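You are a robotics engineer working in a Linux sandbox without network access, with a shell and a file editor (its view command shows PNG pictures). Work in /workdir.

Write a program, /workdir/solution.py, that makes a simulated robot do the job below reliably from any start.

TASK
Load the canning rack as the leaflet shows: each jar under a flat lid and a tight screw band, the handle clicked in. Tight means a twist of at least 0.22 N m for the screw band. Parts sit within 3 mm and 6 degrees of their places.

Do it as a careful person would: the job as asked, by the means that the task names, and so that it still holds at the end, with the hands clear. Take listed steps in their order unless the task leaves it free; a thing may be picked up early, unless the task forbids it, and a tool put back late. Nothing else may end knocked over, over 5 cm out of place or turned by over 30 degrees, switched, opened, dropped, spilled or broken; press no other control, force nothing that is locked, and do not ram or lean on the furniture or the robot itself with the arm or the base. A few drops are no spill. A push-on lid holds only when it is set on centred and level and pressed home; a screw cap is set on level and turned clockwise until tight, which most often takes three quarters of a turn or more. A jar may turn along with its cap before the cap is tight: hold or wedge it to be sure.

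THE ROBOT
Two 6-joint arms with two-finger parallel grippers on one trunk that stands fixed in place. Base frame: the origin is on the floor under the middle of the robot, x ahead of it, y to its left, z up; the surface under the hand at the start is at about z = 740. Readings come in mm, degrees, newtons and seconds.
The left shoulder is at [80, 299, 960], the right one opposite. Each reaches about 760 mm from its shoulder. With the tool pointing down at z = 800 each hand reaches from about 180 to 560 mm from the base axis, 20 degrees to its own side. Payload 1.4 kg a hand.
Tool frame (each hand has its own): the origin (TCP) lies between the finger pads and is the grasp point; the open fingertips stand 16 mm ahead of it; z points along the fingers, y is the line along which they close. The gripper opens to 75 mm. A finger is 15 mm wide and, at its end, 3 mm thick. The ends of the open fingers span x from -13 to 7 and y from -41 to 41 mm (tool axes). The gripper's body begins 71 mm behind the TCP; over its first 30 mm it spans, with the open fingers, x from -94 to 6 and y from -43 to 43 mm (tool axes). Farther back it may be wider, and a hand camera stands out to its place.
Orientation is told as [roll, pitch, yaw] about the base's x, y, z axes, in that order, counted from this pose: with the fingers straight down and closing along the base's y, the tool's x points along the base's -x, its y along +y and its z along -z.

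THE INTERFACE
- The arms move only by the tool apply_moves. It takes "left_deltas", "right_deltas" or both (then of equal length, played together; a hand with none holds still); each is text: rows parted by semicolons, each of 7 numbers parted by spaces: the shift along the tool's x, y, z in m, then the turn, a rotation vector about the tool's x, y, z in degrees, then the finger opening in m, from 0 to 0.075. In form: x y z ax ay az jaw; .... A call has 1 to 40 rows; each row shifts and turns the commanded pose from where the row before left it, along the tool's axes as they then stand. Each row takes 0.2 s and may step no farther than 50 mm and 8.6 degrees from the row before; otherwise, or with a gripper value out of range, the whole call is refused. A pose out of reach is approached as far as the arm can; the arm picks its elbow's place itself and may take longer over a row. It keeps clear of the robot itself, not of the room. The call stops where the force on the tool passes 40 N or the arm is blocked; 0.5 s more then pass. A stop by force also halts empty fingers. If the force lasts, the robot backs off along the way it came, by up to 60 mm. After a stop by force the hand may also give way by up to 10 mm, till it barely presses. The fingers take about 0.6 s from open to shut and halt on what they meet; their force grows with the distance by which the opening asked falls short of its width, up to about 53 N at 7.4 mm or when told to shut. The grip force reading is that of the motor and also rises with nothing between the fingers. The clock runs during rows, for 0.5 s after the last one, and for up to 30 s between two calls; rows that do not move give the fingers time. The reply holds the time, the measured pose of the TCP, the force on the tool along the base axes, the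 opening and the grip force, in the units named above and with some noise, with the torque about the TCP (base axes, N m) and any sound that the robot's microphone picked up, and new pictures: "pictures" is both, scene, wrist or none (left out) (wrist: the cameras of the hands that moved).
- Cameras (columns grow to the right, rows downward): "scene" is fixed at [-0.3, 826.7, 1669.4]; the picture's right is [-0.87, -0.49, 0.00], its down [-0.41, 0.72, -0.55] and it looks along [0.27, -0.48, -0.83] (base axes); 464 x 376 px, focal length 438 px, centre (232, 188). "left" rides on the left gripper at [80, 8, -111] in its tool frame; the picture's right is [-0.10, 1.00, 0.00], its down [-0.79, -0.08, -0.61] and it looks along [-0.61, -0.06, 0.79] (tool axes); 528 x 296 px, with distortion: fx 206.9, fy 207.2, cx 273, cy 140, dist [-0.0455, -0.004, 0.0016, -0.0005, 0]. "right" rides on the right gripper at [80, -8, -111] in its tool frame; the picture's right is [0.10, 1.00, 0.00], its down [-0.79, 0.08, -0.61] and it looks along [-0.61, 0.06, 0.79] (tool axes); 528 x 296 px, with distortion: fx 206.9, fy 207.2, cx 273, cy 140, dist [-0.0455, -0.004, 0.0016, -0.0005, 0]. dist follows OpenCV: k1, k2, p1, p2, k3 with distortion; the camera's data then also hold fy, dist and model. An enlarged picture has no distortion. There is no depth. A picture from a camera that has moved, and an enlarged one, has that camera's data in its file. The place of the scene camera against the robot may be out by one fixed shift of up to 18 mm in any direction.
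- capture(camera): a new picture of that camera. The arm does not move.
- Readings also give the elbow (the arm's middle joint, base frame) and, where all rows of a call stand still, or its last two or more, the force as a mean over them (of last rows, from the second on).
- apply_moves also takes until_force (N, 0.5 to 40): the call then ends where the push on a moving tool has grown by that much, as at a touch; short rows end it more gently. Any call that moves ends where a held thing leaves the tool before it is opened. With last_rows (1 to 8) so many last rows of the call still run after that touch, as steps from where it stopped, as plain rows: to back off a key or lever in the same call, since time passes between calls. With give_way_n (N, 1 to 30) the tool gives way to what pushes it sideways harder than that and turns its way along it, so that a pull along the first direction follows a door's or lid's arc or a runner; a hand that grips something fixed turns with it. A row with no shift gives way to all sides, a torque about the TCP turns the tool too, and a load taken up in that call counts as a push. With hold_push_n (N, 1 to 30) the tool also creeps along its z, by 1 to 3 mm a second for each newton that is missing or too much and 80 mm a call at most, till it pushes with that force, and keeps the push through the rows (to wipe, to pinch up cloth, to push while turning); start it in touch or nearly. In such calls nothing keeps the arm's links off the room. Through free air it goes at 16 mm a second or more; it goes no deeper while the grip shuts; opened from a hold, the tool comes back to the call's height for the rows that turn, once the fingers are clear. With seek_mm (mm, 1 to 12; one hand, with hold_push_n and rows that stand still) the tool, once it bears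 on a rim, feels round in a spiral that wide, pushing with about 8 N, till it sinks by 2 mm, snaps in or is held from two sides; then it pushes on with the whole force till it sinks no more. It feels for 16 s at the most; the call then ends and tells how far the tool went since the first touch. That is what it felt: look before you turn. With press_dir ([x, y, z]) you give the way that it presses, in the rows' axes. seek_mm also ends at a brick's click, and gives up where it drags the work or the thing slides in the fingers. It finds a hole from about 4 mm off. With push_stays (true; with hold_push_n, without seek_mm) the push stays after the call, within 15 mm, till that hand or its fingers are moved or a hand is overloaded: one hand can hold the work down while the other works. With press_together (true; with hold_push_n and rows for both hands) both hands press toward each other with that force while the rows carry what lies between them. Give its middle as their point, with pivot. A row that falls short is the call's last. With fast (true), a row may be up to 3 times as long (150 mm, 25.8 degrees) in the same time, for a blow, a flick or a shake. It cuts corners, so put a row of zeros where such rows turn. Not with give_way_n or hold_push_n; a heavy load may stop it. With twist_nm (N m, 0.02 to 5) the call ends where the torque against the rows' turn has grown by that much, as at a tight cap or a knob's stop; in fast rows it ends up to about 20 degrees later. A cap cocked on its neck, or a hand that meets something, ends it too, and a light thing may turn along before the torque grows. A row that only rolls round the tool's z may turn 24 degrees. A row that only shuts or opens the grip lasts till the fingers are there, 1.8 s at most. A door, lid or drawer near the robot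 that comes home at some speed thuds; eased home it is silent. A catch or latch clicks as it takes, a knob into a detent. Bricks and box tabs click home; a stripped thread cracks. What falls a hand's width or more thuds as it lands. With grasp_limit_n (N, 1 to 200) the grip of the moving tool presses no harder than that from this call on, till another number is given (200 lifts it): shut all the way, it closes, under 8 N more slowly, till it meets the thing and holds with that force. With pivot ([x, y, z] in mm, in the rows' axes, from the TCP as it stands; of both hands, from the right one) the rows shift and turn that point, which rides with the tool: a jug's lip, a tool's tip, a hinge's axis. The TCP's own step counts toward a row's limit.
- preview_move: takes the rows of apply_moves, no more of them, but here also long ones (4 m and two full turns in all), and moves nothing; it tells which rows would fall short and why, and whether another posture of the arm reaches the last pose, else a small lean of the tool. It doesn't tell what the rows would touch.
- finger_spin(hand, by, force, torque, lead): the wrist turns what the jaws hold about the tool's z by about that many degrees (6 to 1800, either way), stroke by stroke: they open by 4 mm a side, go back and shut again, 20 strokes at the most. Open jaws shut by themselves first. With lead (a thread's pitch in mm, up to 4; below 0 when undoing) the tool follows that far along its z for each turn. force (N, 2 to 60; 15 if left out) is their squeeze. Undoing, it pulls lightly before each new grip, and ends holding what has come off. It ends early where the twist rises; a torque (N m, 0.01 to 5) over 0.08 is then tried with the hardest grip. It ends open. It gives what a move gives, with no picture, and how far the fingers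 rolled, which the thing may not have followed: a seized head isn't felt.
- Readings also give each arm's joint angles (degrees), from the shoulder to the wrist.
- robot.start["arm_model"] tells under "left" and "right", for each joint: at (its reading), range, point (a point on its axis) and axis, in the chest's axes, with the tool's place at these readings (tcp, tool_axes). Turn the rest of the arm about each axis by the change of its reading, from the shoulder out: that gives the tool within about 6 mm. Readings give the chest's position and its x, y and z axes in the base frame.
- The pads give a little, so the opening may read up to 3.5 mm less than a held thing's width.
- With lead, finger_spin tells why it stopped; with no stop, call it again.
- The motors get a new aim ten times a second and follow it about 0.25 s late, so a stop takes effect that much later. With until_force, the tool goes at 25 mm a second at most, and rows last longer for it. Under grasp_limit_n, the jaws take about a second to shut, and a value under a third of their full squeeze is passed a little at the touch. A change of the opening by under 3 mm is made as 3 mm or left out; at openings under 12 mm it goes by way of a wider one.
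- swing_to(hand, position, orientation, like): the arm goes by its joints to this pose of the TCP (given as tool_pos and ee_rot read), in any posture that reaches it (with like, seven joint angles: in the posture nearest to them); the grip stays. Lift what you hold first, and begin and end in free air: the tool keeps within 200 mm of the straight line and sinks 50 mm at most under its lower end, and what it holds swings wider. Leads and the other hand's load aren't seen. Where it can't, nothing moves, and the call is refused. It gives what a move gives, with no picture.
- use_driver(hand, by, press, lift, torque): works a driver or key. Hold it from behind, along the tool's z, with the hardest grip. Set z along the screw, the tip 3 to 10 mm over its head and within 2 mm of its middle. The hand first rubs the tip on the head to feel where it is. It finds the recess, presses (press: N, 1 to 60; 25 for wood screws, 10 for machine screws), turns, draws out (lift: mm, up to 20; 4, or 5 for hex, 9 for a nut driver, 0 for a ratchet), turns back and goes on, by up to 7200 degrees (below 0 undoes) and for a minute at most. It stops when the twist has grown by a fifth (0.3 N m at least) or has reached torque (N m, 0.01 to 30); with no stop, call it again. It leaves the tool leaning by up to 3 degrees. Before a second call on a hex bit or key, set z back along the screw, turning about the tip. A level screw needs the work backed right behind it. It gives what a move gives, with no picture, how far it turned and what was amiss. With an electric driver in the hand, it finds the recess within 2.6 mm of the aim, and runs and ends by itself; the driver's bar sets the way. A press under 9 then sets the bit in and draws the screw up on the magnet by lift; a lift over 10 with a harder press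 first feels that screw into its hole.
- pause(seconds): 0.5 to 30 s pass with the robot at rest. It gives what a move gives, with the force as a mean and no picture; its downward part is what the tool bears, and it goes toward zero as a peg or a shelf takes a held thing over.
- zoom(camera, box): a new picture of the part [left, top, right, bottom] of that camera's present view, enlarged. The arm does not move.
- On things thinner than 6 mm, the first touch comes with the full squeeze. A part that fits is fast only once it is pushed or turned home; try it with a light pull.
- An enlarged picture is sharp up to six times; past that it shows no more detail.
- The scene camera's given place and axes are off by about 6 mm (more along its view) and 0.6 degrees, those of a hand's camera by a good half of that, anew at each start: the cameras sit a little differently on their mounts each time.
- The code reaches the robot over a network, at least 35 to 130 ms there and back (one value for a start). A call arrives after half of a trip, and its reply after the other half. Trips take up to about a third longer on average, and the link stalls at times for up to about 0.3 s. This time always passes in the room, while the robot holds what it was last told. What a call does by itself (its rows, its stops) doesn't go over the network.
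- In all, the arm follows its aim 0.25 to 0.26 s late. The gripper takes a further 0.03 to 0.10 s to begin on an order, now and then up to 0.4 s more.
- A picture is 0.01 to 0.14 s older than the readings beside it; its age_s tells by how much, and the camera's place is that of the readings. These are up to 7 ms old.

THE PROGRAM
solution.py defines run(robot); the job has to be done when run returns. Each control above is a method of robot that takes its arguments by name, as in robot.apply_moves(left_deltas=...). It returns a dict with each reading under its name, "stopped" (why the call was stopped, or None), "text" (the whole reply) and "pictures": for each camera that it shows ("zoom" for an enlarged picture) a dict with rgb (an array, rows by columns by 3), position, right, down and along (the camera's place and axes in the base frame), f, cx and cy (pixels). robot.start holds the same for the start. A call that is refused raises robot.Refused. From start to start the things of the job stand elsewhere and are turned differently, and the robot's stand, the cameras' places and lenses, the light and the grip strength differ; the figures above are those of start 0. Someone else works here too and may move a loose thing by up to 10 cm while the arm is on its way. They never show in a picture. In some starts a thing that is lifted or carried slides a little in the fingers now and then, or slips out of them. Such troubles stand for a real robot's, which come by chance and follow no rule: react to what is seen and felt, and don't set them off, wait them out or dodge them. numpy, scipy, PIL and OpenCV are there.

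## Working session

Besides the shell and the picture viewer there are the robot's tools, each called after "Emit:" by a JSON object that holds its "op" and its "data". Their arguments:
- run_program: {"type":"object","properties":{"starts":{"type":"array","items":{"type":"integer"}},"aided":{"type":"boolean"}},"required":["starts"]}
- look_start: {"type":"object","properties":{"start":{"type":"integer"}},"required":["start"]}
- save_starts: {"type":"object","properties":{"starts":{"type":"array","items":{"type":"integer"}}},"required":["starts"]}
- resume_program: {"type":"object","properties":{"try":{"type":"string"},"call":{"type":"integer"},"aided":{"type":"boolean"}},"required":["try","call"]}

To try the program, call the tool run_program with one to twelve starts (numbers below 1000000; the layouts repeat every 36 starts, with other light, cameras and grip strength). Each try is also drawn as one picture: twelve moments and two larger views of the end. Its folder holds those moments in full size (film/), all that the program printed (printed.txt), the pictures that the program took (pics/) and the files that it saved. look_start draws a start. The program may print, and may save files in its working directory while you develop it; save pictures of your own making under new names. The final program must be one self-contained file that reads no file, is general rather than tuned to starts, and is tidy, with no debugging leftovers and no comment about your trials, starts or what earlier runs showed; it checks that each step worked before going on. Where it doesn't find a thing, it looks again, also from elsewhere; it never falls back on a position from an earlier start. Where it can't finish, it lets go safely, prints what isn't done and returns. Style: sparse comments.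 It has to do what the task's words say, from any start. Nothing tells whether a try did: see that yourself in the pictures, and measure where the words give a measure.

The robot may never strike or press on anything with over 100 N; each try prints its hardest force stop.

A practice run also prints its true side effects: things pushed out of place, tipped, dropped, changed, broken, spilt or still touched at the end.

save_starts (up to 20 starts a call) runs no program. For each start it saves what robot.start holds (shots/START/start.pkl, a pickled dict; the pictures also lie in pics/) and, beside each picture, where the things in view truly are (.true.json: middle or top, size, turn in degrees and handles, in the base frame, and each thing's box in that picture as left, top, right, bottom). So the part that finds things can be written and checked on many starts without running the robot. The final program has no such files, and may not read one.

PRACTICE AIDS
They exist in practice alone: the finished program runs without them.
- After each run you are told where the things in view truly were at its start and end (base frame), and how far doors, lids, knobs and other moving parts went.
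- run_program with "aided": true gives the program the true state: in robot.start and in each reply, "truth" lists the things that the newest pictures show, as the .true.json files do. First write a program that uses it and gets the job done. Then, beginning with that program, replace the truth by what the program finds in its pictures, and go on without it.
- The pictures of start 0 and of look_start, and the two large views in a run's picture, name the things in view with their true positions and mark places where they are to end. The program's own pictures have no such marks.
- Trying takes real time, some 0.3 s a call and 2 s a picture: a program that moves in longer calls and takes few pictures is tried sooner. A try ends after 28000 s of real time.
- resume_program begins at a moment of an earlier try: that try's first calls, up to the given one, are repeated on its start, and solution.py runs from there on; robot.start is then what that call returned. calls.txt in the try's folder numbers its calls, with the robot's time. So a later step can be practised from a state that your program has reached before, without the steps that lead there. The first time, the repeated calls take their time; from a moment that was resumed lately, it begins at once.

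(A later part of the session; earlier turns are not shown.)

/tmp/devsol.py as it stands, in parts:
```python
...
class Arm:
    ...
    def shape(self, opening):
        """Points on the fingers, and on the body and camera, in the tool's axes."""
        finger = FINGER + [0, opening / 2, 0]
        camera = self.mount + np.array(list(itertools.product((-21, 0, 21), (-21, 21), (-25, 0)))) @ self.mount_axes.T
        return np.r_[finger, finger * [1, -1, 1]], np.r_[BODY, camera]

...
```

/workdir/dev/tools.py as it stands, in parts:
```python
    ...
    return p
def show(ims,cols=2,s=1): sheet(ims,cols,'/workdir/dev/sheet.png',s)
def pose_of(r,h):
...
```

Emit:
{"op": "run_program", "data": {"starts": [109,60,61,63,68,76,78,84,98,110,124,126]}}

```text
start 109: the program ran to its end; ended at 1279 s after 867 calls; force stops 0; side effects: none; picture: runs/041_start109/film.png
truly, at the start (base frame, mm): canning rack middle [455.0, 254.0, 759.0], turned -99.0 degrees; filled jelly jar middle [301.0, 676.0, 787.0], turned 50.0 degrees; flat jar lid middle [318.0, 30.0, 770.0], turned 180.0 degrees; filled jelly jar middle [340.0, 550.0, 787.0], turned -130.0 degrees; flat jar lid middle [318.0, -60.0, 770.0], turned 180.0 degrees; filled jelly jar middle [340.0, 460.0, 787.0], turned -80.0 degrees; flat jar lid middle [318.0, -150.0, 770.0], turned 180.0 degrees; filled jelly jar middle [484.0, 743.0, 767.0], turned 178.0 degrees; flat jar lid middle [402.0, 30.0, 770.0], turned 180.0 degrees; filled jelly jar middle [430.0, 602.0, 787.0], turned 75.0 degrees; flat jar lid middle [402.0, -60.0, 770.0], turned 180.0 degrees; filled jelly jar middle [440.0, 460.0, 787.0], turned 70.0 degrees; flat jar lid middle [402.0, -150.0, 770.0], turned 180.0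 degrees; screw band middle [609.0, 38.0, 757.0], turned 146.0 degrees; screw band middle [500.0, 51.0, 757.0], turned -27.0 degrees; screw band middle [488.0, -166.0, 757.0], turned -33.0 degrees
truly, at the end (base frame, mm): canning rack middle [454.0, 254.0, 759.0], turned -99.0 degrees; filled jelly jar middle [522.0, 200.0, 784.0], turned 103.0 degrees; flat jar lid middle [377.0, 224.0, 821.0], turned -24.0 degrees; filled jelly jar middle [442.0, 171.0, 784.0], turned -79.0 degrees; flat jar lid middle [442.0, 171.0, 821.0], turned -40.0 degrees; filled jelly jar middle [389.0, 309.0, 784.0], turned -6.0 degrees; flat jar lid middle [522.0, 201.0, 821.0], turned -13.0 degrees; filled jelly jar middle [376.0, 224.0, 784.0], turned 157.0 degrees; flat jar lid middle [389.0, 309.0, 821.0], turned -41.0 degrees; filled jelly jar middle [535.0, 286.0, 784.0], turned 142.0 degrees; flat jar lid middle [469.0, 339.0, 821.0], turned -7.0 degrees; filled jelly jar middle [469.0, 339.0, 784.0], turned 175.0 degrees; flat jar lid middle [535.0, 285.0, 821.0], turned -21.0 degrees; screw band middle [376.0, 224.0, 818.0], turned -100.0 degrees; screw band middle [535.0, 286.0, 818.0], turned 100.0 degrees; screw band middle [522.0, 200.0, 818.0], turned 53.0 degrees
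Done: six jars stand in the rack under lids and tight bands, and the handle has clicked in.

start 60: the program ran to its end; ended at 1072 s after 734 calls; force stops 0; side effects: none; picture: runs/041_start60/film.png
truly, at the start (base frame, mm): canning rack middle [375.0, 225.0, 759.0], turned -91.0 degrees; filled jelly jar middle [286.0, 672.0, 787.0], turned 52.0 degrees; flat jar lid middle [268.0, 30.0, 770.0], turned 179.0 degrees; filled jelly jar middle [287.0, 552.0, 787.0], turned -128.0 degrees; flat jar lid middle [268.0, -60.0, 770.0], turned 180.0 degrees; filled jelly jar middle [290.0, 462.0, 787.0], turned -78.0 degrees; flat jar lid middle [268.0, -150.0, 770.0], turned 180.0 degrees; filled jelly jar middle [411.0, 686.0, 787.0], turned 0.0 degrees; flat jar lid middle [352.0, 30.0, 770.0], turned 180.0 degrees; filled jelly jar middle [419.0, 568.0, 787.0], turned -66.0 degrees; flat jar lid middle [352.0, -60.0, 770.0], turned 180.0 degrees; filled jelly jar middle [429.0, 443.0, 787.0], turned 91.0 degrees; flat jar lid middle [352.0, -150.0, 770.0], turned 180.0 degrees; screw band middle [436.0, 30.0, 757.0], turned 180.0 degrees; screw band middle [224.0, 31.0, 755.0], turned 67.0 degrees; screw band middle [391.0, -56.0, 757.0], turned 24.0 degrees
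truly, at the end (base frame, mm): canning rack middle [375.0, 225.0, 759.0], turned -91.0 degrees; filled jelly jar middle [374.0, 141.0, 784.0], turned 106.0 degrees; flat jar lid middle [303.0, 269.0, 821.0], turned -69.0 degrees; filled jelly jar middle [299.0, 185.0, 784.0], turned -85.0 degrees; flat jar lid middle [375.0, 311.0, 821.0], turned -24.0 degrees; filled jelly jar middle [302.0, 270.0, 784.0], turned -20.0 degrees; flat jar lid middle [450.0, 267.0, 821.0], turned -8.0 degrees; filled jelly jar middle [447.0, 182.0, 784.0], turned 43.0 degrees; flat jar lid middle [299.0, 186.0, 821.0], turned -48.0 degrees; filled jelly jar middle [450.0, 267.0, 784.0], turned 3.0 degrees; flat jar lid middle [374.0, 141.0, 821.0], turned -95.0 degrees; filled jelly jar middle [375.0, 310.0, 784.0], turned 108.0 degrees; flat jar lid middle [447.0, 182.0, 821.0], turned -34.0 degrees; screw band middle [375.0, 310.0, 818.0], turned -54.0 degrees; screw band middle [302.0, 270.0, 818.0], turned -180.0 degrees; screw band middle [374.0, 141.0, 818.0], turned 129.0 degrees
Done: six jars stand in the rack under lids and tight bands, and the handle has clicked in.

start 61: the program ran to its end; ended at 1179 s after 795 calls; force stops 0; side effects: none; picture: runs/041_start61/film.png
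truly, at the start (base frame, mm): canning rack middle [418.0, 277.0, 759.0], turned -88.0 degrees; filled jelly jar middle [325.0, 692.0, 787.0], turned -22.0 degrees; flat jar lid middle [318.0, 80.0, 770.0], turned 180.0 degrees; filled jelly jar middle [298.0, 608.0, 787.0], turned 105.0 degrees; flat jar lid middle [318.0, -10.0, 770.0], turned 180.0 degrees; filled jelly jar middle [298.0, 519.0, 787.0], turned -13.0 degrees; flat jar lid middle [318.0, -100.0, 770.0], turned 180.0 degrees; filled jelly jar middle [525.0, 720.0, 787.0], turned 75.0 degrees; flat jar lid middle [402.0, 80.0, 770.0], turned 180.0 degrees; filled jelly jar middle [419.0, 652.0, 787.0], turned 79.0 degrees; flat jar lid middle [402.0, -10.0, 770.0], turned 180.0 degrees; filled jelly jar middle [432.0, 498.0, 787.0], turned 70.0 degrees; flat jar lid middle [402.0, -100.0, 770.0], turned 180.0 degrees; screw band middle [486.0, 80.0, 757.0], turned 180.0 degrees; screw band middle [486.0, -10.0, 757.0], turned 180.0 degrees; screw band middle [486.0, -100.0, 757.0], turned 180.0 degrees
truly, at the end (base frame, mm): canning rack middle [417.0, 277.0, 759.0], turned -88.0 degrees; filled jelly jar middle [421.0, 194.0, 784.0], turned 21.0 degrees; flat jar lid middle [341.0, 318.0, 821.0], turned -20.0 degrees; filled jelly jar middle [347.0, 233.0, 784.0], turned 152.0 degrees; filled jelly jar middle [341.0, 317.0, 784.0], turned 67.0 degrees; flat jar lid middle [491.0, 321.0, 821.0], turned -18.0 degrees; filled jelly jar middle [493.0, 236.0, 784.0], turned 119.0 degrees; flat jar lid middle [415.0, 364.0, 821.0], turned -42.0 degrees; filled jelly jar middle [491.0, 321.0, 784.0], turned 142.0 degrees; flat jar lid middle [421.0, 194.0, 821.0], turned -55.0 degrees; filled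 jelly jar middle [414.0, 364.0, 784.0], turned 148.0 degrees; flat jar lid middle [493.0, 236.0, 821.0], turned -30.0 degrees; screw band middle [414.0, 364.0, 818.0], turned -55.0 degrees; screw band middle [421.0, 194.0, 818.0], turned -69.0 degrees; screw band middle [493.0, 236.0, 818.0], turned -43.0 degrees; screw band middle [491.0, 321.0, 818.0], turned -74.0 degrees
Done: six jars stand in the rack under lids and tight bands, and the handle has clicked in.

start 63: the program ran to its end; ended at 1117 s after 771 calls; force stops 0; side effects: none; picture: runs/041_start63/film.png
truly, at the start (base frame, mm): canning rack middle [420.0, 310.0, 759.0], turned 178.0 degrees; filled jelly jar middle [314.0, 736.0, 787.0], turned 164.0 degrees; flat jar lid middle [268.0, 80.0, 770.0], turned 180.0 degrees; filled jelly jar middle [395.0, 712.0, 787.0], turned -89.0 degrees; flat jar lid middle [268.0, -10.0, 770.0], turned 180.0 degrees; filled jelly jar middle [288.0, 579.0, 787.0], turned -124.0 degrees; flat jar lid middle [268.0, -100.0, 770.0], turned 180.0 degrees; filled jelly jar middle [487.0, 705.0, 787.0], turned 164.0 degrees; flat jar lid middle [352.0, 80.0, 770.0], turned 180.0 degrees; filled jelly jar middle [400.0, 607.0, 787.0], turned 18.0 degrees; flat jar lid middle [352.0, -10.0, 770.0], turned 180.0 degrees; filled jelly jar middle [442.0, 492.0, 787.0], turned -125.0 degrees; flat jar lid middle [352.0, -100.0, 770.0], turned 180.0 degrees; screw band middle [404.0, 94.0, 757.0], turned -132.0 degrees; screw band middle [273.0, -55.0, 757.0], turned 33.0 degrees; screw band middle [401.0, -23.0, 757.0], turned 16.0 degrees
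truly, at the end (base frame, mm): canning rack middle [419.0, 310.0, 759.0], turned 178.0 degrees; filled jelly jar middle [459.0, 236.0, 784.0], turned -155.0 degrees; flat jar lid middle [333.0, 315.0, 821.0], turned -22.0 degrees; filled jelly jar middle [463.0, 381.0, 784.0], turned -5.0 degrees; flat jar lid middle [377.0, 385.0, 821.0], turned 14.0 degrees; filled jelly jar middle [333.0, 314.0, 784.0], turned -66.0 degrees; flat jar lid middle [463.0, 381.0, 821.0], turned 33.0 degrees; filled jelly jar middle [504.0, 305.0, 784.0], turned -126.0 degrees; flat jar lid middle [375.0, 239.0, 821.0], turned -68.0 degrees; filled jelly jar middle [378.0, 386.0, 784.0], turned 99.0 degrees; flat jar lid middle [459.0, 236.0, 821.0], turned -31.0 degrees; filled jelly jar middle [375.0, 239.0, 784.0], turned -29.0 degrees; flat jar lid middle [504.0, 305.0, 821.0], turned -14.0 degrees; screw band middle [375.0, 239.0, 818.0], turned -1.0 degrees; screw band middle [378.0, 386.0, 818.0], turned -137.0 degrees; screw band middle [459.0, 236.0, 818.0], turned 152.0 degrees
Done: six jars stand in the rack under lids and tight bands, and the handle has clicked in.

start 68: the program ran to its end; ended at 1178 s after 816 calls; force stops 0; side effects: none; picture: runs/041_start68/film.png
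truly, at the start (base frame, mm): canning rack middle [453.0, 201.0, 759.0], turned -88.0 degrees; filled jelly jar middle [294.0, 618.0, 787.0], turned 93.0 degrees; flat jar lid middle [318.0, -20.0, 770.0], turned 180.0 degrees; filled jelly jar middle [340.0, 509.0, 787.0], turned -135.0 degrees; flat jar lid middle [318.0, -110.0, 770.0], turned 180.0 degrees; filled jelly jar middle [303.0, 424.0, 787.0], turned -2.0 degrees; flat jar lid middle [318.0, -200.0, 770.0], turned 180.0 degrees; filled jelly jar middle [482.0, 596.0, 787.0], turned -60.0 degrees; flat jar lid middle [402.0, -20.0, 770.0], turned 180.0 degrees; filled jelly jar middle [506.0, 495.0, 787.0], turned 111.0 degrees; flat jar lid middle [402.0, -110.0, 770.0], turned 180.0 degrees; filled jelly jar middle [461.0, 411.0, 787.0], turned -112.0 degrees; flat jar lid middle [402.0, -200.0, 770.0], turned 180.0 degrees; screw band middle [481.0, 13.0, 757.0], turned -120.0 degrees; screw band middle [455.0, -113.0, 757.0], turned -21.0 degrees; screw band middle [486.0, -200.0, 757.0], turned 180.0 degrees
truly, at the end (base frame, mm): canning rack middle [452.0, 201.0, 759.0], turned -88.0 degrees; filled jelly jar middle [448.0, 287.0, 784.0], turned 139.0 degrees; flat jar lid middle [379.0, 158.0, 821.0], turned -39.0 degrees; filled jelly jar middle [379.0, 158.0, 784.0], turned -83.0 degrees; flat jar lid middle [456.0, 119.0, 821.0], turned -38.0 degrees; filled jelly jar middle [378.0, 243.0, 784.0], turned 64.0 degrees; flat jar lid middle [526.0, 247.0, 821.0], turned -14.0 degrees; filled jelly jar middle [528.0, 159.0, 784.0], turned 22.0 degrees; flat jar lid middle [449.0, 287.0, 821.0], turned -38.0 degrees; filled jelly jar middle [525.0, 248.0, 784.0], turned -168.0 degrees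; flat jar lid middle [378.0, 243.0, 821.0], turned -67.0 degrees; filled jelly jar middle [456.0, 118.0, 784.0], turned -74.0 degrees; flat jar lid middle [527.0, 160.0, 821.0], turned -16.0 degrees; screw band middle [525.0, 248.0, 818.0], turned 11.0 degrees; screw band middle [528.0, 159.0, 818.0], turned 127.0 degrees; screw band middle [456.0, 118.0, 818.0], turned -27.0 degrees
Done: six jars stand in the rack under lids and tight bands, and the handle has clicked in.

start 76: the program ran to its end; ended at 1342 s after 882 calls; force stops 0; side effects: none; picture: runs/041_start76/film.png
truly, at the start (base frame, mm): canning rack middle [415.0, 196.0, 759.0], turned -81.0 degrees; filled jelly jar middle [315.0, 696.0, 767.0], turned 4.0 degrees; flat jar lid middle [318.0, -20.0, 770.0], turned 180.0 degrees; filled jelly jar middle [349.0, 505.0, 787.0], turned -129.0 degrees; flat jar lid middle [318.0, -110.0, 770.0], turned 180.0 degrees; filled jelly jar middle [349.0, 396.0, 787.0], turned 150.0 degrees; flat jar lid middle [318.0, -200.0, 770.0], turned 180.0 degrees; filled jelly jar middle [481.0, 610.0, 787.0], turned -18.0 degrees; flat jar lid middle [402.0, -20.0, 770.0], turned 180.0 degrees; filled jelly jar middle [449.0, 506.0, 787.0], turned 21.0 degrees; flat jar lid middle [402.0, -110.0, 770.0], turned 180.0 degrees; filled jelly jar middle [450.0, 416.0, 787.0], turned 71.0 degrees; flat jar lid middle [402.0, -200.0, 770.0], turned 180.0 degrees; screw band middle [490.0, -2.0, 757.0], turned -53.0 degrees; screw band middle [456.0, -94.0, 757.0], turned 103.0 degrees; screw band middle [471.0, -205.0, 757.0], turned -7.0 degrees
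truly, at the end (base frame, mm): canning rack middle [415.0, 196.0, 759.0], turned -81.0 degrees; flat jar lid middle [333.0, 227.0, 821.0], turned -16.0 degrees; filled jelly jar middle [400.0, 281.0, 784.0], turned -59.0 degrees; flat jar lid middle [400.0, 281.0, 821.0], turned -19.0 degrees; filled jelly jar middle [350.0, 143.0, 784.0], turned -160.0 degrees; flat jar lid middle [481.0, 252.0, 821.0], turned -15.0 degrees; filled jelly jar middle [494.0, 164.0, 784.0], turned 38.0 degrees; flat jar lid middle [350.0, 143.0, 821.0], turned -67.0 degrees; filled jelly jar middle [481.0, 251.0, 784.0], turned 96.0 degrees; flat jar lid middle [429.0, 114.0, 821.0], turned -74.0 degrees; filled jelly jar middle [428.0, 114.0, 784.0], turned 146.0 degrees; flat jar lid middle [494.0, 163.0, 821.0], turned -31.0 degrees; screw band middle [481.0, 251.0, 818.0], turned 60.0 degrees; screw band middle [494.0, 164.0, 818.0], turned -144.0 degrees; screw band middle [428.0, 114.0, 818.0], turned 148.0 degrees; screw band middle [334.0, 226.0, 818.0], turned -39.0 degrees
Done: six jars stand in the rack under lids and tight bands, and the handle has clicked in.

start 78: the program ran to its end; ended at 1196 s after 840 calls; force stops 0; side effects: none; picture: runs/041_start78/film.png
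truly, at the start (base frame, mm): canning rack middle [476.0, 185.0, 759.0], turned -98.0 degrees; filled jelly jar middle [298.0, 604.0, 787.0], turned -38.0 degrees; flat jar lid middle [318.0, -20.0, 770.0], turned 180.0 degrees; filled jelly jar middle [331.0, 497.0, 787.0], turned -132.0 degrees; flat jar lid middle [318.0, -110.0, 770.0], turned 180.0 degrees; filled jelly jar middle [300.0, 394.0, 787.0], turned 84.0 degrees; flat jar lid middle [318.0, -200.0, 770.0], turned 180.0 degrees; filled jelly jar middle [471.0, 621.0, 787.0], turned -55.0 degrees; flat jar lid middle [402.0, -20.0, 770.0], turned 180.0 degrees; filled jelly jar middle [431.0, 493.0, 787.0], turned 18.0 degrees; flat jar lid middle [402.0, -110.0, 770.0], turned 180.0 degrees; filled jelly jar middle [427.0, 403.0, 787.0], turned 68.0 degrees; flat jar lid middle [402.0, -200.0, 770.0], turned 180.0 degrees; screw band middle [550.0, -11.0, 757.0], turned 14.0 degrees; screw band middle [443.0, -114.0, 757.0], turned -59.0 degrees; screw band middle [486.0, -200.0, 757.0], turned 180.0 degrees
truly, at the end (base frame, mm): canning rack middle [476.0, 185.0, 759.0], turned -98.0 degrees; filled jelly jar middle [465.0, 102.0, 784.0], turned -1.0 degrees; flat jar lid middle [398.0, 156.0, 821.0], turned -44.0 degrees; filled jelly jar middle [398.0, 155.0, 784.0], turned -83.0 degrees; flat jar lid middle [466.0, 103.0, 821.0], turned -40.0 degrees; filled jelly jar middle [410.0, 239.0, 784.0], turned 152.0 degrees; flat jar lid middle [410.0, 240.0, 821.0], turned -34.0 degrees; filled jelly jar middle [544.0, 133.0, 784.0], turned 70.0 degrees; flat jar lid middle [487.0, 271.0, 821.0], turned -35.0 degrees; filled jelly jar middle [554.0, 219.0, 784.0], turned 94.0 degrees;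 flat jar lid middle [554.0, 218.0, 821.0], turned -56.0 degrees; filled jelly jar middle [487.0, 271.0, 784.0], turned 158.0 degrees; flat jar lid middle [544.0, 133.0, 821.0], turned 37.0 degrees; screw band middle [544.0, 133.0, 818.0], turned -173.0 degrees; screw band middle [554.0, 219.0, 818.0], turned 71.0 degrees; screw band middle [465.0, 102.0, 818.0], turned -83.0 degrees
Done: six jars stand in the rack under lids and tight bands, and the handle has clicked in.

start 84: the program ran to its end; ended at 1441 s after 943 calls; force stops 0; side effects: none; picture: runs/041_start84/film.png
truly, at the start (base frame, mm): canning rack middle [470.0, 189.0, 759.0], turned -168.0 degrees; filled jelly jar middle [394.0, 623.0, 787.0], turned -178.0 degrees; flat jar lid middle [368.0, -20.0, 770.0], turned 180.0 degrees; filled jelly jar middle [393.0, 499.0, 787.0], turned -127.0 degrees; flat jar lid middle [368.0, -110.0, 770.0], turned 180.0 degrees; filled jelly jar middle [398.0, 410.0, 787.0], turned -77.0 degrees; flat jar lid middle [368.0, -200.0, 770.0], turned 180.0 degrees; filled jelly jar middle [487.0, 595.0, 787.0], turned -27.0 degrees; flat jar lid middle [452.0, -20.0, 770.0], turned 180.0 degrees; filled jelly jar middle [520.0, 507.0, 787.0], turned 93.0 degrees; flat jar lid middle [452.0, -110.0, 770.0], turned 180.0 degrees; filled jelly jar middle [498.0, 416.0, 787.0], turned 73.0 degrees; flat jar lid middle [452.0, -200.0, 770.0], turned 180.0 degrees; screw band middle [509.0, -7.0, 757.0], turned 106.0 degrees; screw band middle [612.0, -3.0, 757.0], turned 76.0 degrees; screw band middle [517.0, -169.0, 757.0], turned 175.0 degrees
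truly, at the end (base frame, mm): canning rack middle [468.0, 190.0, 759.0], turned -168.0 degrees; filled jelly jar middle [495.0, 272.0, 784.0], turned -107.0 degrees; flat jar lid middle [413.0, 254.0, 821.0], turned -35.0 degrees; filled jelly jar middle [413.0, 254.0, 784.0], turned -59.0 degrees; flat jar lid middle [495.0, 272.0, 821.0], turned -12.0 degrees; filled jelly jar middle [384.0, 174.0, 784.0], turned 2.0 degrees; flat jar lid middle [552.0, 208.0, 821.0], turned -25.0 degrees; filled jelly jar middle [552.0, 208.0, 784.0], turned 42.0 degrees; flat jar lid middle [442.0, 110.0, 821.0], turned -77.0 degrees; filled jelly jar middle [526.0, 127.0, 784.0], turned 153.0 degrees; flat jar lid middle [526.0, 127.0, 821.0], turned -51.0 degrees; filled jelly jar middle [442.0, 111.0, 784.0], turned 138.0 degrees; flat jar lid middle [384.0, 174.0, 821.0], turned -11.0 degrees; screw band middle [552.0, 208.0, 818.0], turned -145.0 degrees; screw band middle [413.0, 254.0, 818.0], turned -127.0 degrees; screw band middle [526.0, 127.0, 818.0], turned -45.0 degrees
Setback: the left arm stopped: stopped in row 4 (left hand): the arm was blocked; the commanded pose is now the measured one.
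Done: six jars stand in the rack under lids and tight bands, and the handle has clicked in.

start 98: the program ran to its end; ended at 1110 s after 818 calls; force stops 0; side effects: none; picture: runs/041_start98/film.png
truly, at the start (base frame, mm): canning rack middle [479.0, 139.0, 759.0], turned -89.0 degrees; filled jelly jar middle [366.0, 560.0, 787.0], turned -142.0 degrees; flat jar lid middle [351.0, -75.0, 770.0], turned -176.0 degrees; filled jelly jar middle [570.0, 560.0, 787.0], turned 175.0 degrees; flat jar lid middle [357.0, -165.0, 770.0], turned -176.0 degrees; filled jelly jar middle [487.0, 530.0, 787.0], turned 171.0 degrees; flat jar lid middle [362.0, -255.0, 770.0], turned -176.0 degrees; filled jelly jar middle [408.0, 474.0, 787.0], turned 98.0 degrees; flat jar lid middle [435.0, -70.0, 770.0], turned -176.0 degrees; filled jelly jar middle [488.0, 439.0, 787.0], turned 20.0 degrees; flat jar lid middle [441.0, -160.0, 770.0], turned -176.0 degrees; filled jelly jar middle [437.0, 354.0, 787.0], turned 91.0 degrees; flat jar lid middle [446.0, -250.0, 770.0], turned -176.0 degrees; screw band middle [506.0, -79.0, 757.0], turned -172.0 degrees; screw band middle [506.0, -159.0, 757.0], turned -73.0 degrees; screw band middle [357.0, -123.0, 757.0], turned -59.0 degrees
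truly, at the end (base frame, mm): canning rack middle [479.0, 139.0, 759.0], turned -89.0 degrees; filled jelly jar middle [477.0, 224.0, 784.0], turned 167.0 degrees; flat jar lid middle [478.0, 224.0, 821.0], turned -120.0 degrees; filled jelly jar middle [554.0, 96.0, 784.0], turned -124.0 degrees; flat jar lid middle [388.0, -118.0, 824.0], turned -156.0 degrees; filled jelly jar middle [388.0, -118.0, 787.0], turned 88.0 degrees; flat jar lid middle [406.0, 181.0, 821.0], turned -53.0 degrees; filled jelly jar middle [407.0, 94.0, 784.0], turned 40.0 degrees; flat jar lid middle [482.0, 54.0, 821.0], turned -163.0 degrees; filled jelly jar middle [482.0, 53.0, 784.0], turned -29.0 degrees; flat jar lid middle [553.0, 96.0, 821.0], turned -43.0 degrees; filled jelly jar middle [407.0, 180.0, 784.0], turned 78.0 degrees; flat jar lid middle [408.0, 94.0, 821.0], turned -63.0 degrees; screw band middle [554.0, 96.0, 818.0], turned -61.0 degrees; screw band middle [506.0, -159.0, 757.0], turned -73.0 degrees; screw band middle [388.0, -118.0, 826.0], turned -52.0 degrees
Setback: the band can't be lined up with its jar.
Setback: the lying jar is out of reach.
Setback: the lying jar is out of reach.
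Setback: the lying jar is out of reach.
Setback: the lying jar is out of reach.
Setback: the lying jar is out of reach.
Setback: the lying jar is out of reach.
Setback: the lying jar is out of reach.
Not done, as the lying jar is out of reach. Still left: 1 jars to load, 1 lids to set on, 5 bands to screw tight, the handle to click in.

start 110: the program ran to its end; ended at 1565 s after 1132 calls; force stops 0; side effects: none; picture: runs/041_start110/film.png
truly, at the start (base frame, mm): canning rack middle [579.0, 256.0, 759.0], turned 96.0 degrees; filled jelly jar middle [380.0, 559.0, 787.0], turned -67.0 degrees; flat jar lid middle [368.0, 30.0, 770.0], turned 180.0 degrees; filled jelly jar middle [509.0, 549.0, 787.0], turned -74.0 degrees; flat jar lid middle [368.0, -60.0, 770.0], turned 180.0 degrees; filled jelly jar middle [383.0, 461.0, 787.0], turned -80.0 degrees; flat jar lid middle [368.0, -150.0, 770.0], turned 180.0 degrees; filled jelly jar middle [559.0, 662.0, 787.0], turned -119.0 degrees; flat jar lid middle [452.0, 30.0, 770.0], turned 180.0 degrees; filled jelly jar middle [454.0, 639.0, 787.0], turned 2.0 degrees; flat jar lid middle [452.0, -60.0, 770.0], turned 180.0 degrees; filled jelly jar middle [520.0, 446.0, 787.0], turned -121.0 degrees; flat jar lid middle [452.0, -150.0, 770.0], turned 180.0 degrees; screw band middle [412.0, 36.0, 757.0], turned 41.0 degrees; screw band middle [516.0, -29.0, 757.0], turned -95.0 degrees; screw band middle [407.0, -143.0, 757.0], turned 140.0 degrees
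truly, at the end (base frame, mm): canning rack middle [578.0, 256.0, 759.0], turned 96.0 degrees; filled jelly jar middle [510.0, 205.0, 784.0], turned -6.0 degrees; flat jar lid middle [501.0, 289.0, 821.0], turned -53.0 degrees; filled jelly jar middle [588.0, 172.0, 784.0], turned 92.0 degrees; flat jar lid middle [510.0, 204.0, 821.0], turned -39.0 degrees; filled jelly jar middle [501.0, 288.0, 784.0], turned 8.0 degrees; flat jar lid middle [645.0, 306.0, 821.0], turned 66.0 degrees; filled jelly jar middle [656.0, 220.0, 784.0], turned 0.0 degrees; flat jar lid middle [569.0, 340.0, 821.0], turned 16.0 degrees; filled jelly jar middle [645.0, 306.0, 784.0], turned -176.0 degrees; flat jar lid middle [589.0, 172.0, 821.0], turned 54.0 degrees; filled jelly jar middle [569.0, 340.0, 784.0], turned 40.0 degrees; flat jar lid middle [656.0, 219.0, 821.0], turned 10.0 degrees; screw band middle [569.0, 340.0, 818.0], turned -114.0 degrees; screw band middle [645.0, 306.0, 818.0], turned 152.0 degrees; screw band middle [588.0, 172.0, 818.0], turned -11.0 degrees
Setback: the left arm stopped: stopped in row 4 (left hand): the held thing left the tool; the commanded pose is now the measured one.
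Setback: the left arm stopped: stopped in row 1 (left hand): the held thing left the tool; the commanded pose is now the measured one.
Setback: the left arm stopped: stopped in row 1 (left hand): the held thing left the tool; the commanded pose is now the measured one.
Done: six jars stand in the rack under lids and tight bands, and the handle has clicked in.

start 124: the program ran to its end; ended at 1501 s after 1042 calls; force stops 0; side effects: none; picture: runs/041_start124/film.png
truly, at the start (base frame, mm): canning rack middle [515.0, 195.0, 759.0], turned -90.0 degrees; filled jelly jar middle [365.0, 681.0, 768.0], turned -6.0 degrees; flat jar lid middle [368.0, -20.0, 770.0], turned 180.0 degrees; filled jelly jar middle [348.0, 552.0, 787.0], turned 73.0 degrees; flat jar lid middle [368.0, -110.0, 770.0], turned 180.0 degrees; filled jelly jar middle [386.0, 395.0, 787.0], turned -167.0 degrees; flat jar lid middle [368.0, -200.0, 770.0], turned 180.0 degrees; filled jelly jar middle [505.0, 613.0, 787.0], turned 159.0 degrees; flat jar lid middle [452.0, -20.0, 770.0], turned 180.0 degrees; filled jelly jar middle [481.0, 483.0, 787.0], turned 17.0 degrees; flat jar lid middle [452.0, -110.0, 770.0], turned 180.0 degrees; filled jelly jar middle [476.0, 393.0, 787.0], turned 67.0 degrees; flat jar lid middle [452.0, -200.0, 770.0], turned 180.0 degrees; screw band middle [540.0, -86.0, 757.0], turned -3.0 degrees; screw band middle [448.0, -154.0, 757.0], turned 60.0 degrees; screw band middle [456.0, 22.0, 757.0], turned 151.0 degrees
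truly, at the end (base frame, mm): canning rack middle [514.0, 195.0, 759.0], turned -90.0 degrees; filled jelly jar middle [441.0, 240.0, 784.0], turned -115.0 degrees; flat jar lid middle [515.0, 281.0, 821.0], turned -40.0 degrees; filled jelly jar middle [515.0, 281.0, 784.0], turned 126.0 degrees; flat jar lid middle [440.0, 154.0, 821.0], turned -64.0 degrees; filled jelly jar middle [440.0, 154.0, 784.0], turned -124.0 degrees; flat jar lid middle [588.0, 151.0, 821.0], turned 65.0 degrees; filled jelly jar middle [588.0, 151.0, 784.0], turned -45.0 degrees; flat jar lid middle [515.0, 111.0, 821.0], turned -153.0 degrees; filled jelly jar middle [587.0, 238.0, 784.0], turned 133.0 degrees; flat jar lid middle [587.0, 238.0, 821.0], turned 20.0 degrees; filled jelly jar middle [516.0, 112.0, 784.0], turned 33.0 degrees; flat jar lid middle [441.0, 239.0, 821.0], turned -82.0 degrees; screw band middle [588.0, 151.0, 818.0], turned -137.0 degrees; screw band middle [587.0, 238.0, 818.0], turned -86.0 degrees; screw band middle [516.0, 112.0, 818.0], turned -162.0 degrees
Done: six jars stand in the rack under lids and tight bands, and the handle has clicked in.

start 126: the program ran to its end; ended at 2619 s after 1986 calls; force stops 0; side effects: none; picture: runs/041_start126/film.png
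truly, at the start (base frame, mm): canning rack middle [532.0, 245.0, 759.0], turned 6.0 degrees; filled jelly jar middle [404.0, 686.0, 787.0], turned 166.0 degrees; flat jar lid middle [371.0, 41.0, 770.0], turned 177.0 degrees; filled jelly jar middle [356.0, 574.0, 787.0], turned -168.0 degrees; flat jar lid middle [366.0, -49.0, 770.0], turned 177.0 degrees; filled jelly jar middle [348.0, 448.0, 787.0], turned -138.0 degrees; flat jar lid middle [362.0, -139.0, 770.0], turned 177.0 degrees; filled jelly jar middle [557.0, 740.0, 768.0], turned 177.0 degrees; flat jar lid middle [454.0, 37.0, 770.0], turned 177.0 degrees; filled jelly jar middle [490.0, 550.0, 787.0], turned 20.0 degrees; flat jar lid middle [450.0, -53.0, 770.0], turned 177.0 degrees; filled jelly jar middle [536.0, 452.0, 787.0], turned -14.0 degrees; flat jar lid middle [446.0, -143.0, 770.0], turned 177.0 degrees; screw band middle [502.0, 65.0, 757.0], turned 0.0 degrees; screw band middle [529.0, -37.0, 757.0], turned -72.0 degrees; screw band middle [416.0, 34.0, 757.0], turned -109.0 degrees
truly, at the end (base frame, mm): canning rack middle [531.0, 245.0, 759.0], turned 6.0 degrees; filled jelly jar middle [617.0, 253.0, 784.0], turned -170.0 degrees; flat jar lid middle [449.0, 236.0, 821.0], turned -168.0 degrees; filled jelly jar middle [498.0, 169.0, 784.0], turned -117.0 degrees; flat jar lid middle [479.0, 315.0, 821.0], turned -19.0 degrees; filled jelly jar middle [479.0, 315.0, 784.0], turned -51.0 degrees; flat jar lid middle [583.0, 176.0, 821.0], turned 23.0 degrees; filled jelly jar middle [449.0, 236.0, 784.0], turned -66.0 degrees; flat jar lid middle [498.0, 169.0, 821.0], turned -87.0 degrees; filled jelly jar middle [564.0, 324.0, 784.0], turned -43.0 degrees; flat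 jar lid middle [564.0, 324.0, 821.0], turned 169.0 degrees; filled jelly jar middle [582.0, 176.0, 784.0], turned 132.0 degrees; flat jar lid middle [617.0, 254.0, 821.0], turned -164.0 degrees; screw band middle [582.0, 176.0, 818.0], turned 153.0 degrees; screw band middle [632.0, 363.0, 768.0], turned -91.0 degrees; screw band middle [564.0, 324.0, 818.0], turned -151.0 degrees
Setback: the band does not show on its jar.
Setback: the band does not show on its jar.
Setback: the band does not show on its jar.
Setback: the fingers missed the band on its jar.
Setback: the band does not show on its jar.
Setback: no band is to be seen.
Setback: no band is to be seen.
Setback: no band is to be seen.
Setback: no band is to be seen.
Setback: no band is to be seen.
Setback: no band is to be seen.
Setback: no band is to be seen.
Setback: no band is to be seen.
Not done, as no band is to be seen. Still left: 1 bands to screw tight, the handle to click in.
```

```bash
cd /workdir/runs; ls 041_start98/pics | head -6; ls 041_start98/pics/*.png | wc -l; ls 041_start98/pics/*.png | sed 's#.*/##' | tr '\n' ' ' | tail -c 1500; echo; cat 041_start98/pics/$(ls 041_start98/pics | grep zoom.json | tail -1) | head -c 600; echo; grep -n -v "apply_moves$\|swing_to$\|zoom$\|capture$" 041_start98/calls.txt | head; ls 041_start98/film 041_start126/film
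```

```text
000_left.json
000_left.png
000_right.json
000_right.png
000_scene.json
000_scene.png
203
.png 516_zoom.png 519_zoom.png 527_zoom.png 536_zoom.png 539_zoom.png 542_zoom.png 545_zoom.png 548_zoom.png 551_zoom.png 555_zoom.png 558_zoom.png 561_zoom.png 564_zoom.png 567_zoom.png 586_left.png 589_left.png 592_left.png 595_left.png 598_left.png 601_left.png 604_left.png 607_left.png 610_zoom.png 611_zoom.png 612_zoom.png 615_zoom.png 616_zoom.png 618_zoom.png 621_zoom.png 622_zoom.png 623_zoom.png 626_zoom.png 627_zoom.png 628_zoom.png 631_zoom.png 632_zoom.png 633_zoom.png 636_zoom.png 637_zoom.png 638_zoom.png 641_zoom.png 642_zoom.png 643_zoom.png 646_zoom.png 647_zoom.png 648_zoom.png 651_left.png 654_left.png 657_zoom.png 663_left.png 666_left.png 669_left.png 672_left.png 675_left.png 678_left.png 681_left.png 684_left.png 687_zoom.png 690_zoom.png 693_left.png 696_left.png 700_left.png 703_left.png 706_left.png 709_left.png 712_left.png 715_left.png 718_left.png 721_zoom.png 726_left.png 729_left.png 732_left.png 735_left.png 739_left.png 742_left.png 745_left.png 748_left.png 751_zoom.png 756_left.png 759_left.png 762_left.png 765_left.png 768_left.png 771_left.png 774_left.png 778_left.png 781_zoom.png 786_left.png 789_left.png 792_left.png 795_left.png 798_left.png 801_left.png 804_left.png 807_left.png 810_zoom.png 816_left.png 819_left.png 822_left.png 825_left.png 828_left.png 831_left.png 834_left.png 837_left.png 840_zoom.png 843_zoom.png 848_left.png 851_left.png 854_left.png 857_left.png 861_left.png 864_left.png 867_left.png 870_left.png 873_zoom.png 
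{"position": [362.7, -107.6, 920.8], "right": [0.8255, 0.5567, 0.0927], "down": [-0.0293, -0.1216, 0.9922], "along": [0.5637, -0.8217, -0.0841], "f": 1006.5, "cx": 231.8, "cy": 383.6, "age_s": 0.045}
041_start126/film:
00_0s.png
01_74s.png
02_126s.png
03_256s.png
04_401s.png
05_684s.png
06_845s.png
07_1157s.png
08_1431s.png
09_1952s.png
10_2281s.png
11_2619s.png

041_start98/film:
00_0s.png
01_37s.png
02_85s.png
03_127s.png
04_185s.png
05_258s.png
06_397s.png
07_546s.png
08_676s.png
09_791s.png
10_975s.png
11_1110s.png
```

View /workdir/runs/041_start126/film.png

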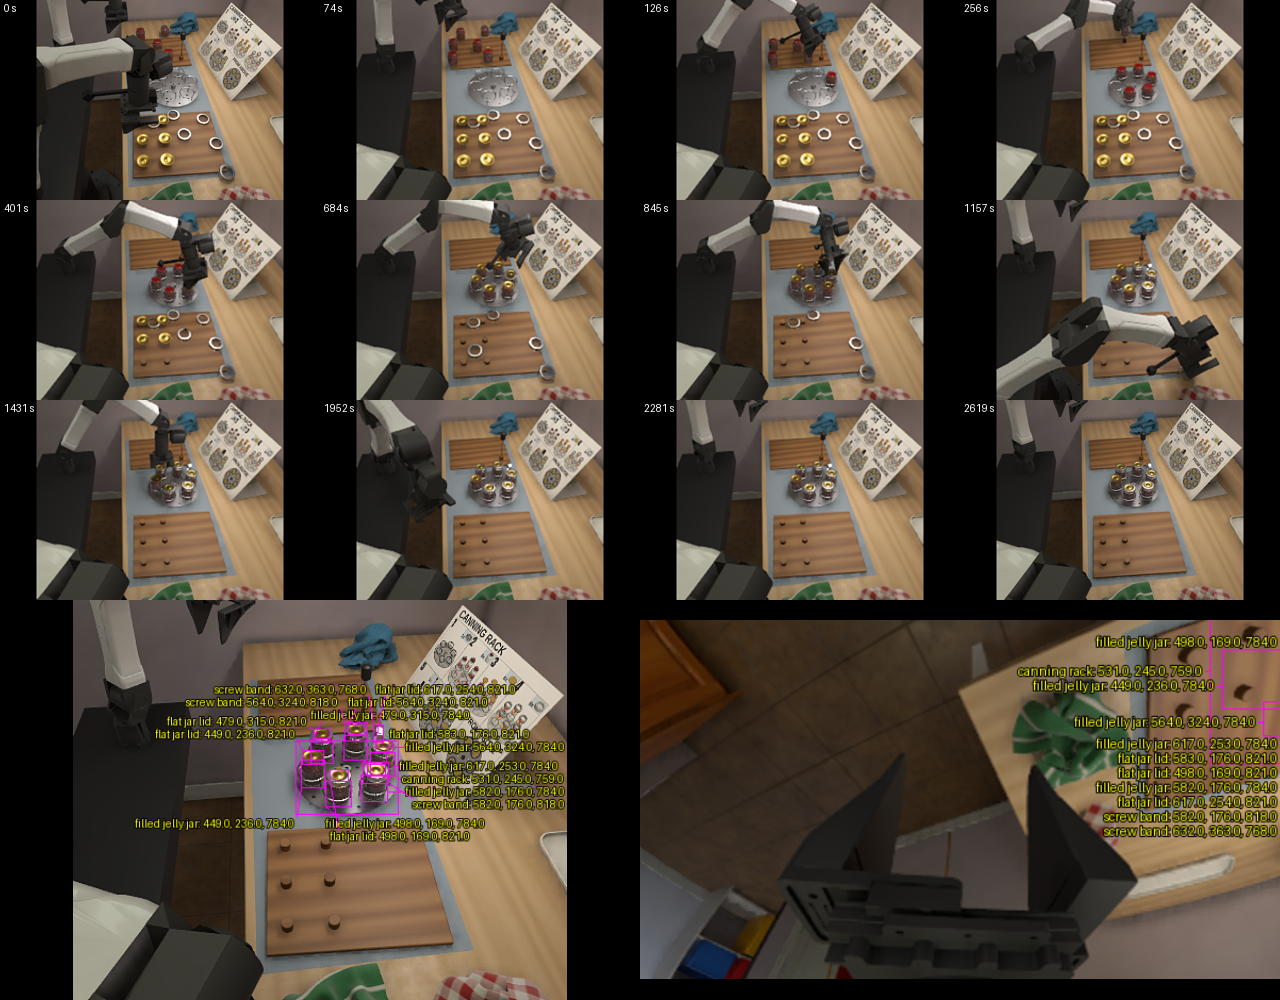

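```bash
cd /workdir/dev; cat > pf.py <<'EOF'
import sys,glob,os,cv2,numpy as np,json
d='/workdir/runs/'+sys.argv[1]; cols=int(sys.argv[2]); sc=float(sys.argv[3]); a,b=map(int,sys.argv[4].split('-'))
T={int(l.split()[0]):l.split()[1] for l in open(d+'/calls.txt') if l[0].isdigit()}
fs=sorted((int(os.path.basename(f).split('_')[0]),f) for f in glob.glob(d+'/pics/*.png'))
ims=[]
for n,f in fs:
    if a<=n<=b:
        im=cv2.imread(f); c=np.zeros((296,528,3),np.uint8); s=min(528/im.shape[1],296/im.shape[0]); im=cv2.resize(im,None,fx=s,fy=s); c[:im.shape[0],:im.shape[1]]=im[:296,:528]
        c=cv2.resize(c,None,fx=sc,fy=sc,interpolation=cv2.INTER_AREA); cv2.putText(c,str(n),(4,16),0,.55,(255,255,0),2); ims.append(c)
while len(ims)%cols: ims.append(0*ims[0])
cv2.imwrite(sys.argv[5] if len(sys.argv)>5 else 'sheet.png',np.vstack([np.hstack(ims[i:i+cols]) for i in range(0,len(ims),cols)])); print(len(ims))
EOF
awk '$2>=470 && $2<=690 && /zoom|capture/' ../runs/041_start126/calls.txt | awk '{printf "%s:%s ",$1,$2}'; echo; ls ../runs/041_start126/pics/*.png | sed 's#.*/##; s#_.*##' | sort -n | awk '$1>330 && $1<560' | tr '\n' ' '; echo; awk '$2>=440 && $2<=790 && /zoom|capture/' ../runs/041_start98/calls.txt | awk '{printf "%s:%s ",$1,$2}'; echo;  ls ../runs/041_start98/pics/*.png | sed 's#.*/##; s#_.*##' | sort -n | awk '$1>330 && $1<590' | tr '\n' ' '
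```

```text
340:472.4 349:484.1 356:492.4 359:496.3 366:505.8 376:518.5 379:520.9 390:537.5 398:548.1 410:565.3 413:569.3 420:579.2 427:587.6 430:589.9 440:603.8 446:612.2 458:631.5 462:637.7 465:640.5 468:645.3 473:651.2 477:657.6 480:660.3 483:665.3 488:671.3 492:677.7 495:680.4 498:685.2 
332 339 345 348 355 363 366 373 379 383 392 399 403 410 420 423 435 443 456 459 466 474 477 487 493 506 510 513 516 522 526 529 532 537 541 544 548 553 
332:449.5 339:457.9 344:466.1 362:497.9 370:509.0 377:517.4 380:521.5 390:534.3 394:538.9 397:541.2 407:555.0 413:562.8 423:581.0 433:599.2 442:616.2 451:633.1 467:655.6 470:659.9 478:671.4 486:681.7 489:686.1 492:691.8 495:696.7 498:702.1 501:707.0 504:712.5 507:714.8 510:717.5 513:722.4 516:728.2 534:760.2 537:763.3 540:766.8 543:769.9 546:773.0 549:776.7 552:780.4 555:784.0 558:787.3 559:787.5 560:787.9 
336 342 364 374 381 387 406 414 422 425 435 439 442 453 459 470 480 490 499 516 519 527 536 539 542 545 548 551 555 558 561 564 567 586 589 
```

```bash
cd /workdir/dev; python3 pf.py 041_start126 5 0.6 420-640 a.png; python3 pf.py 041_start98 5 0.6 422-590 b.png
```

```text
40
30
```

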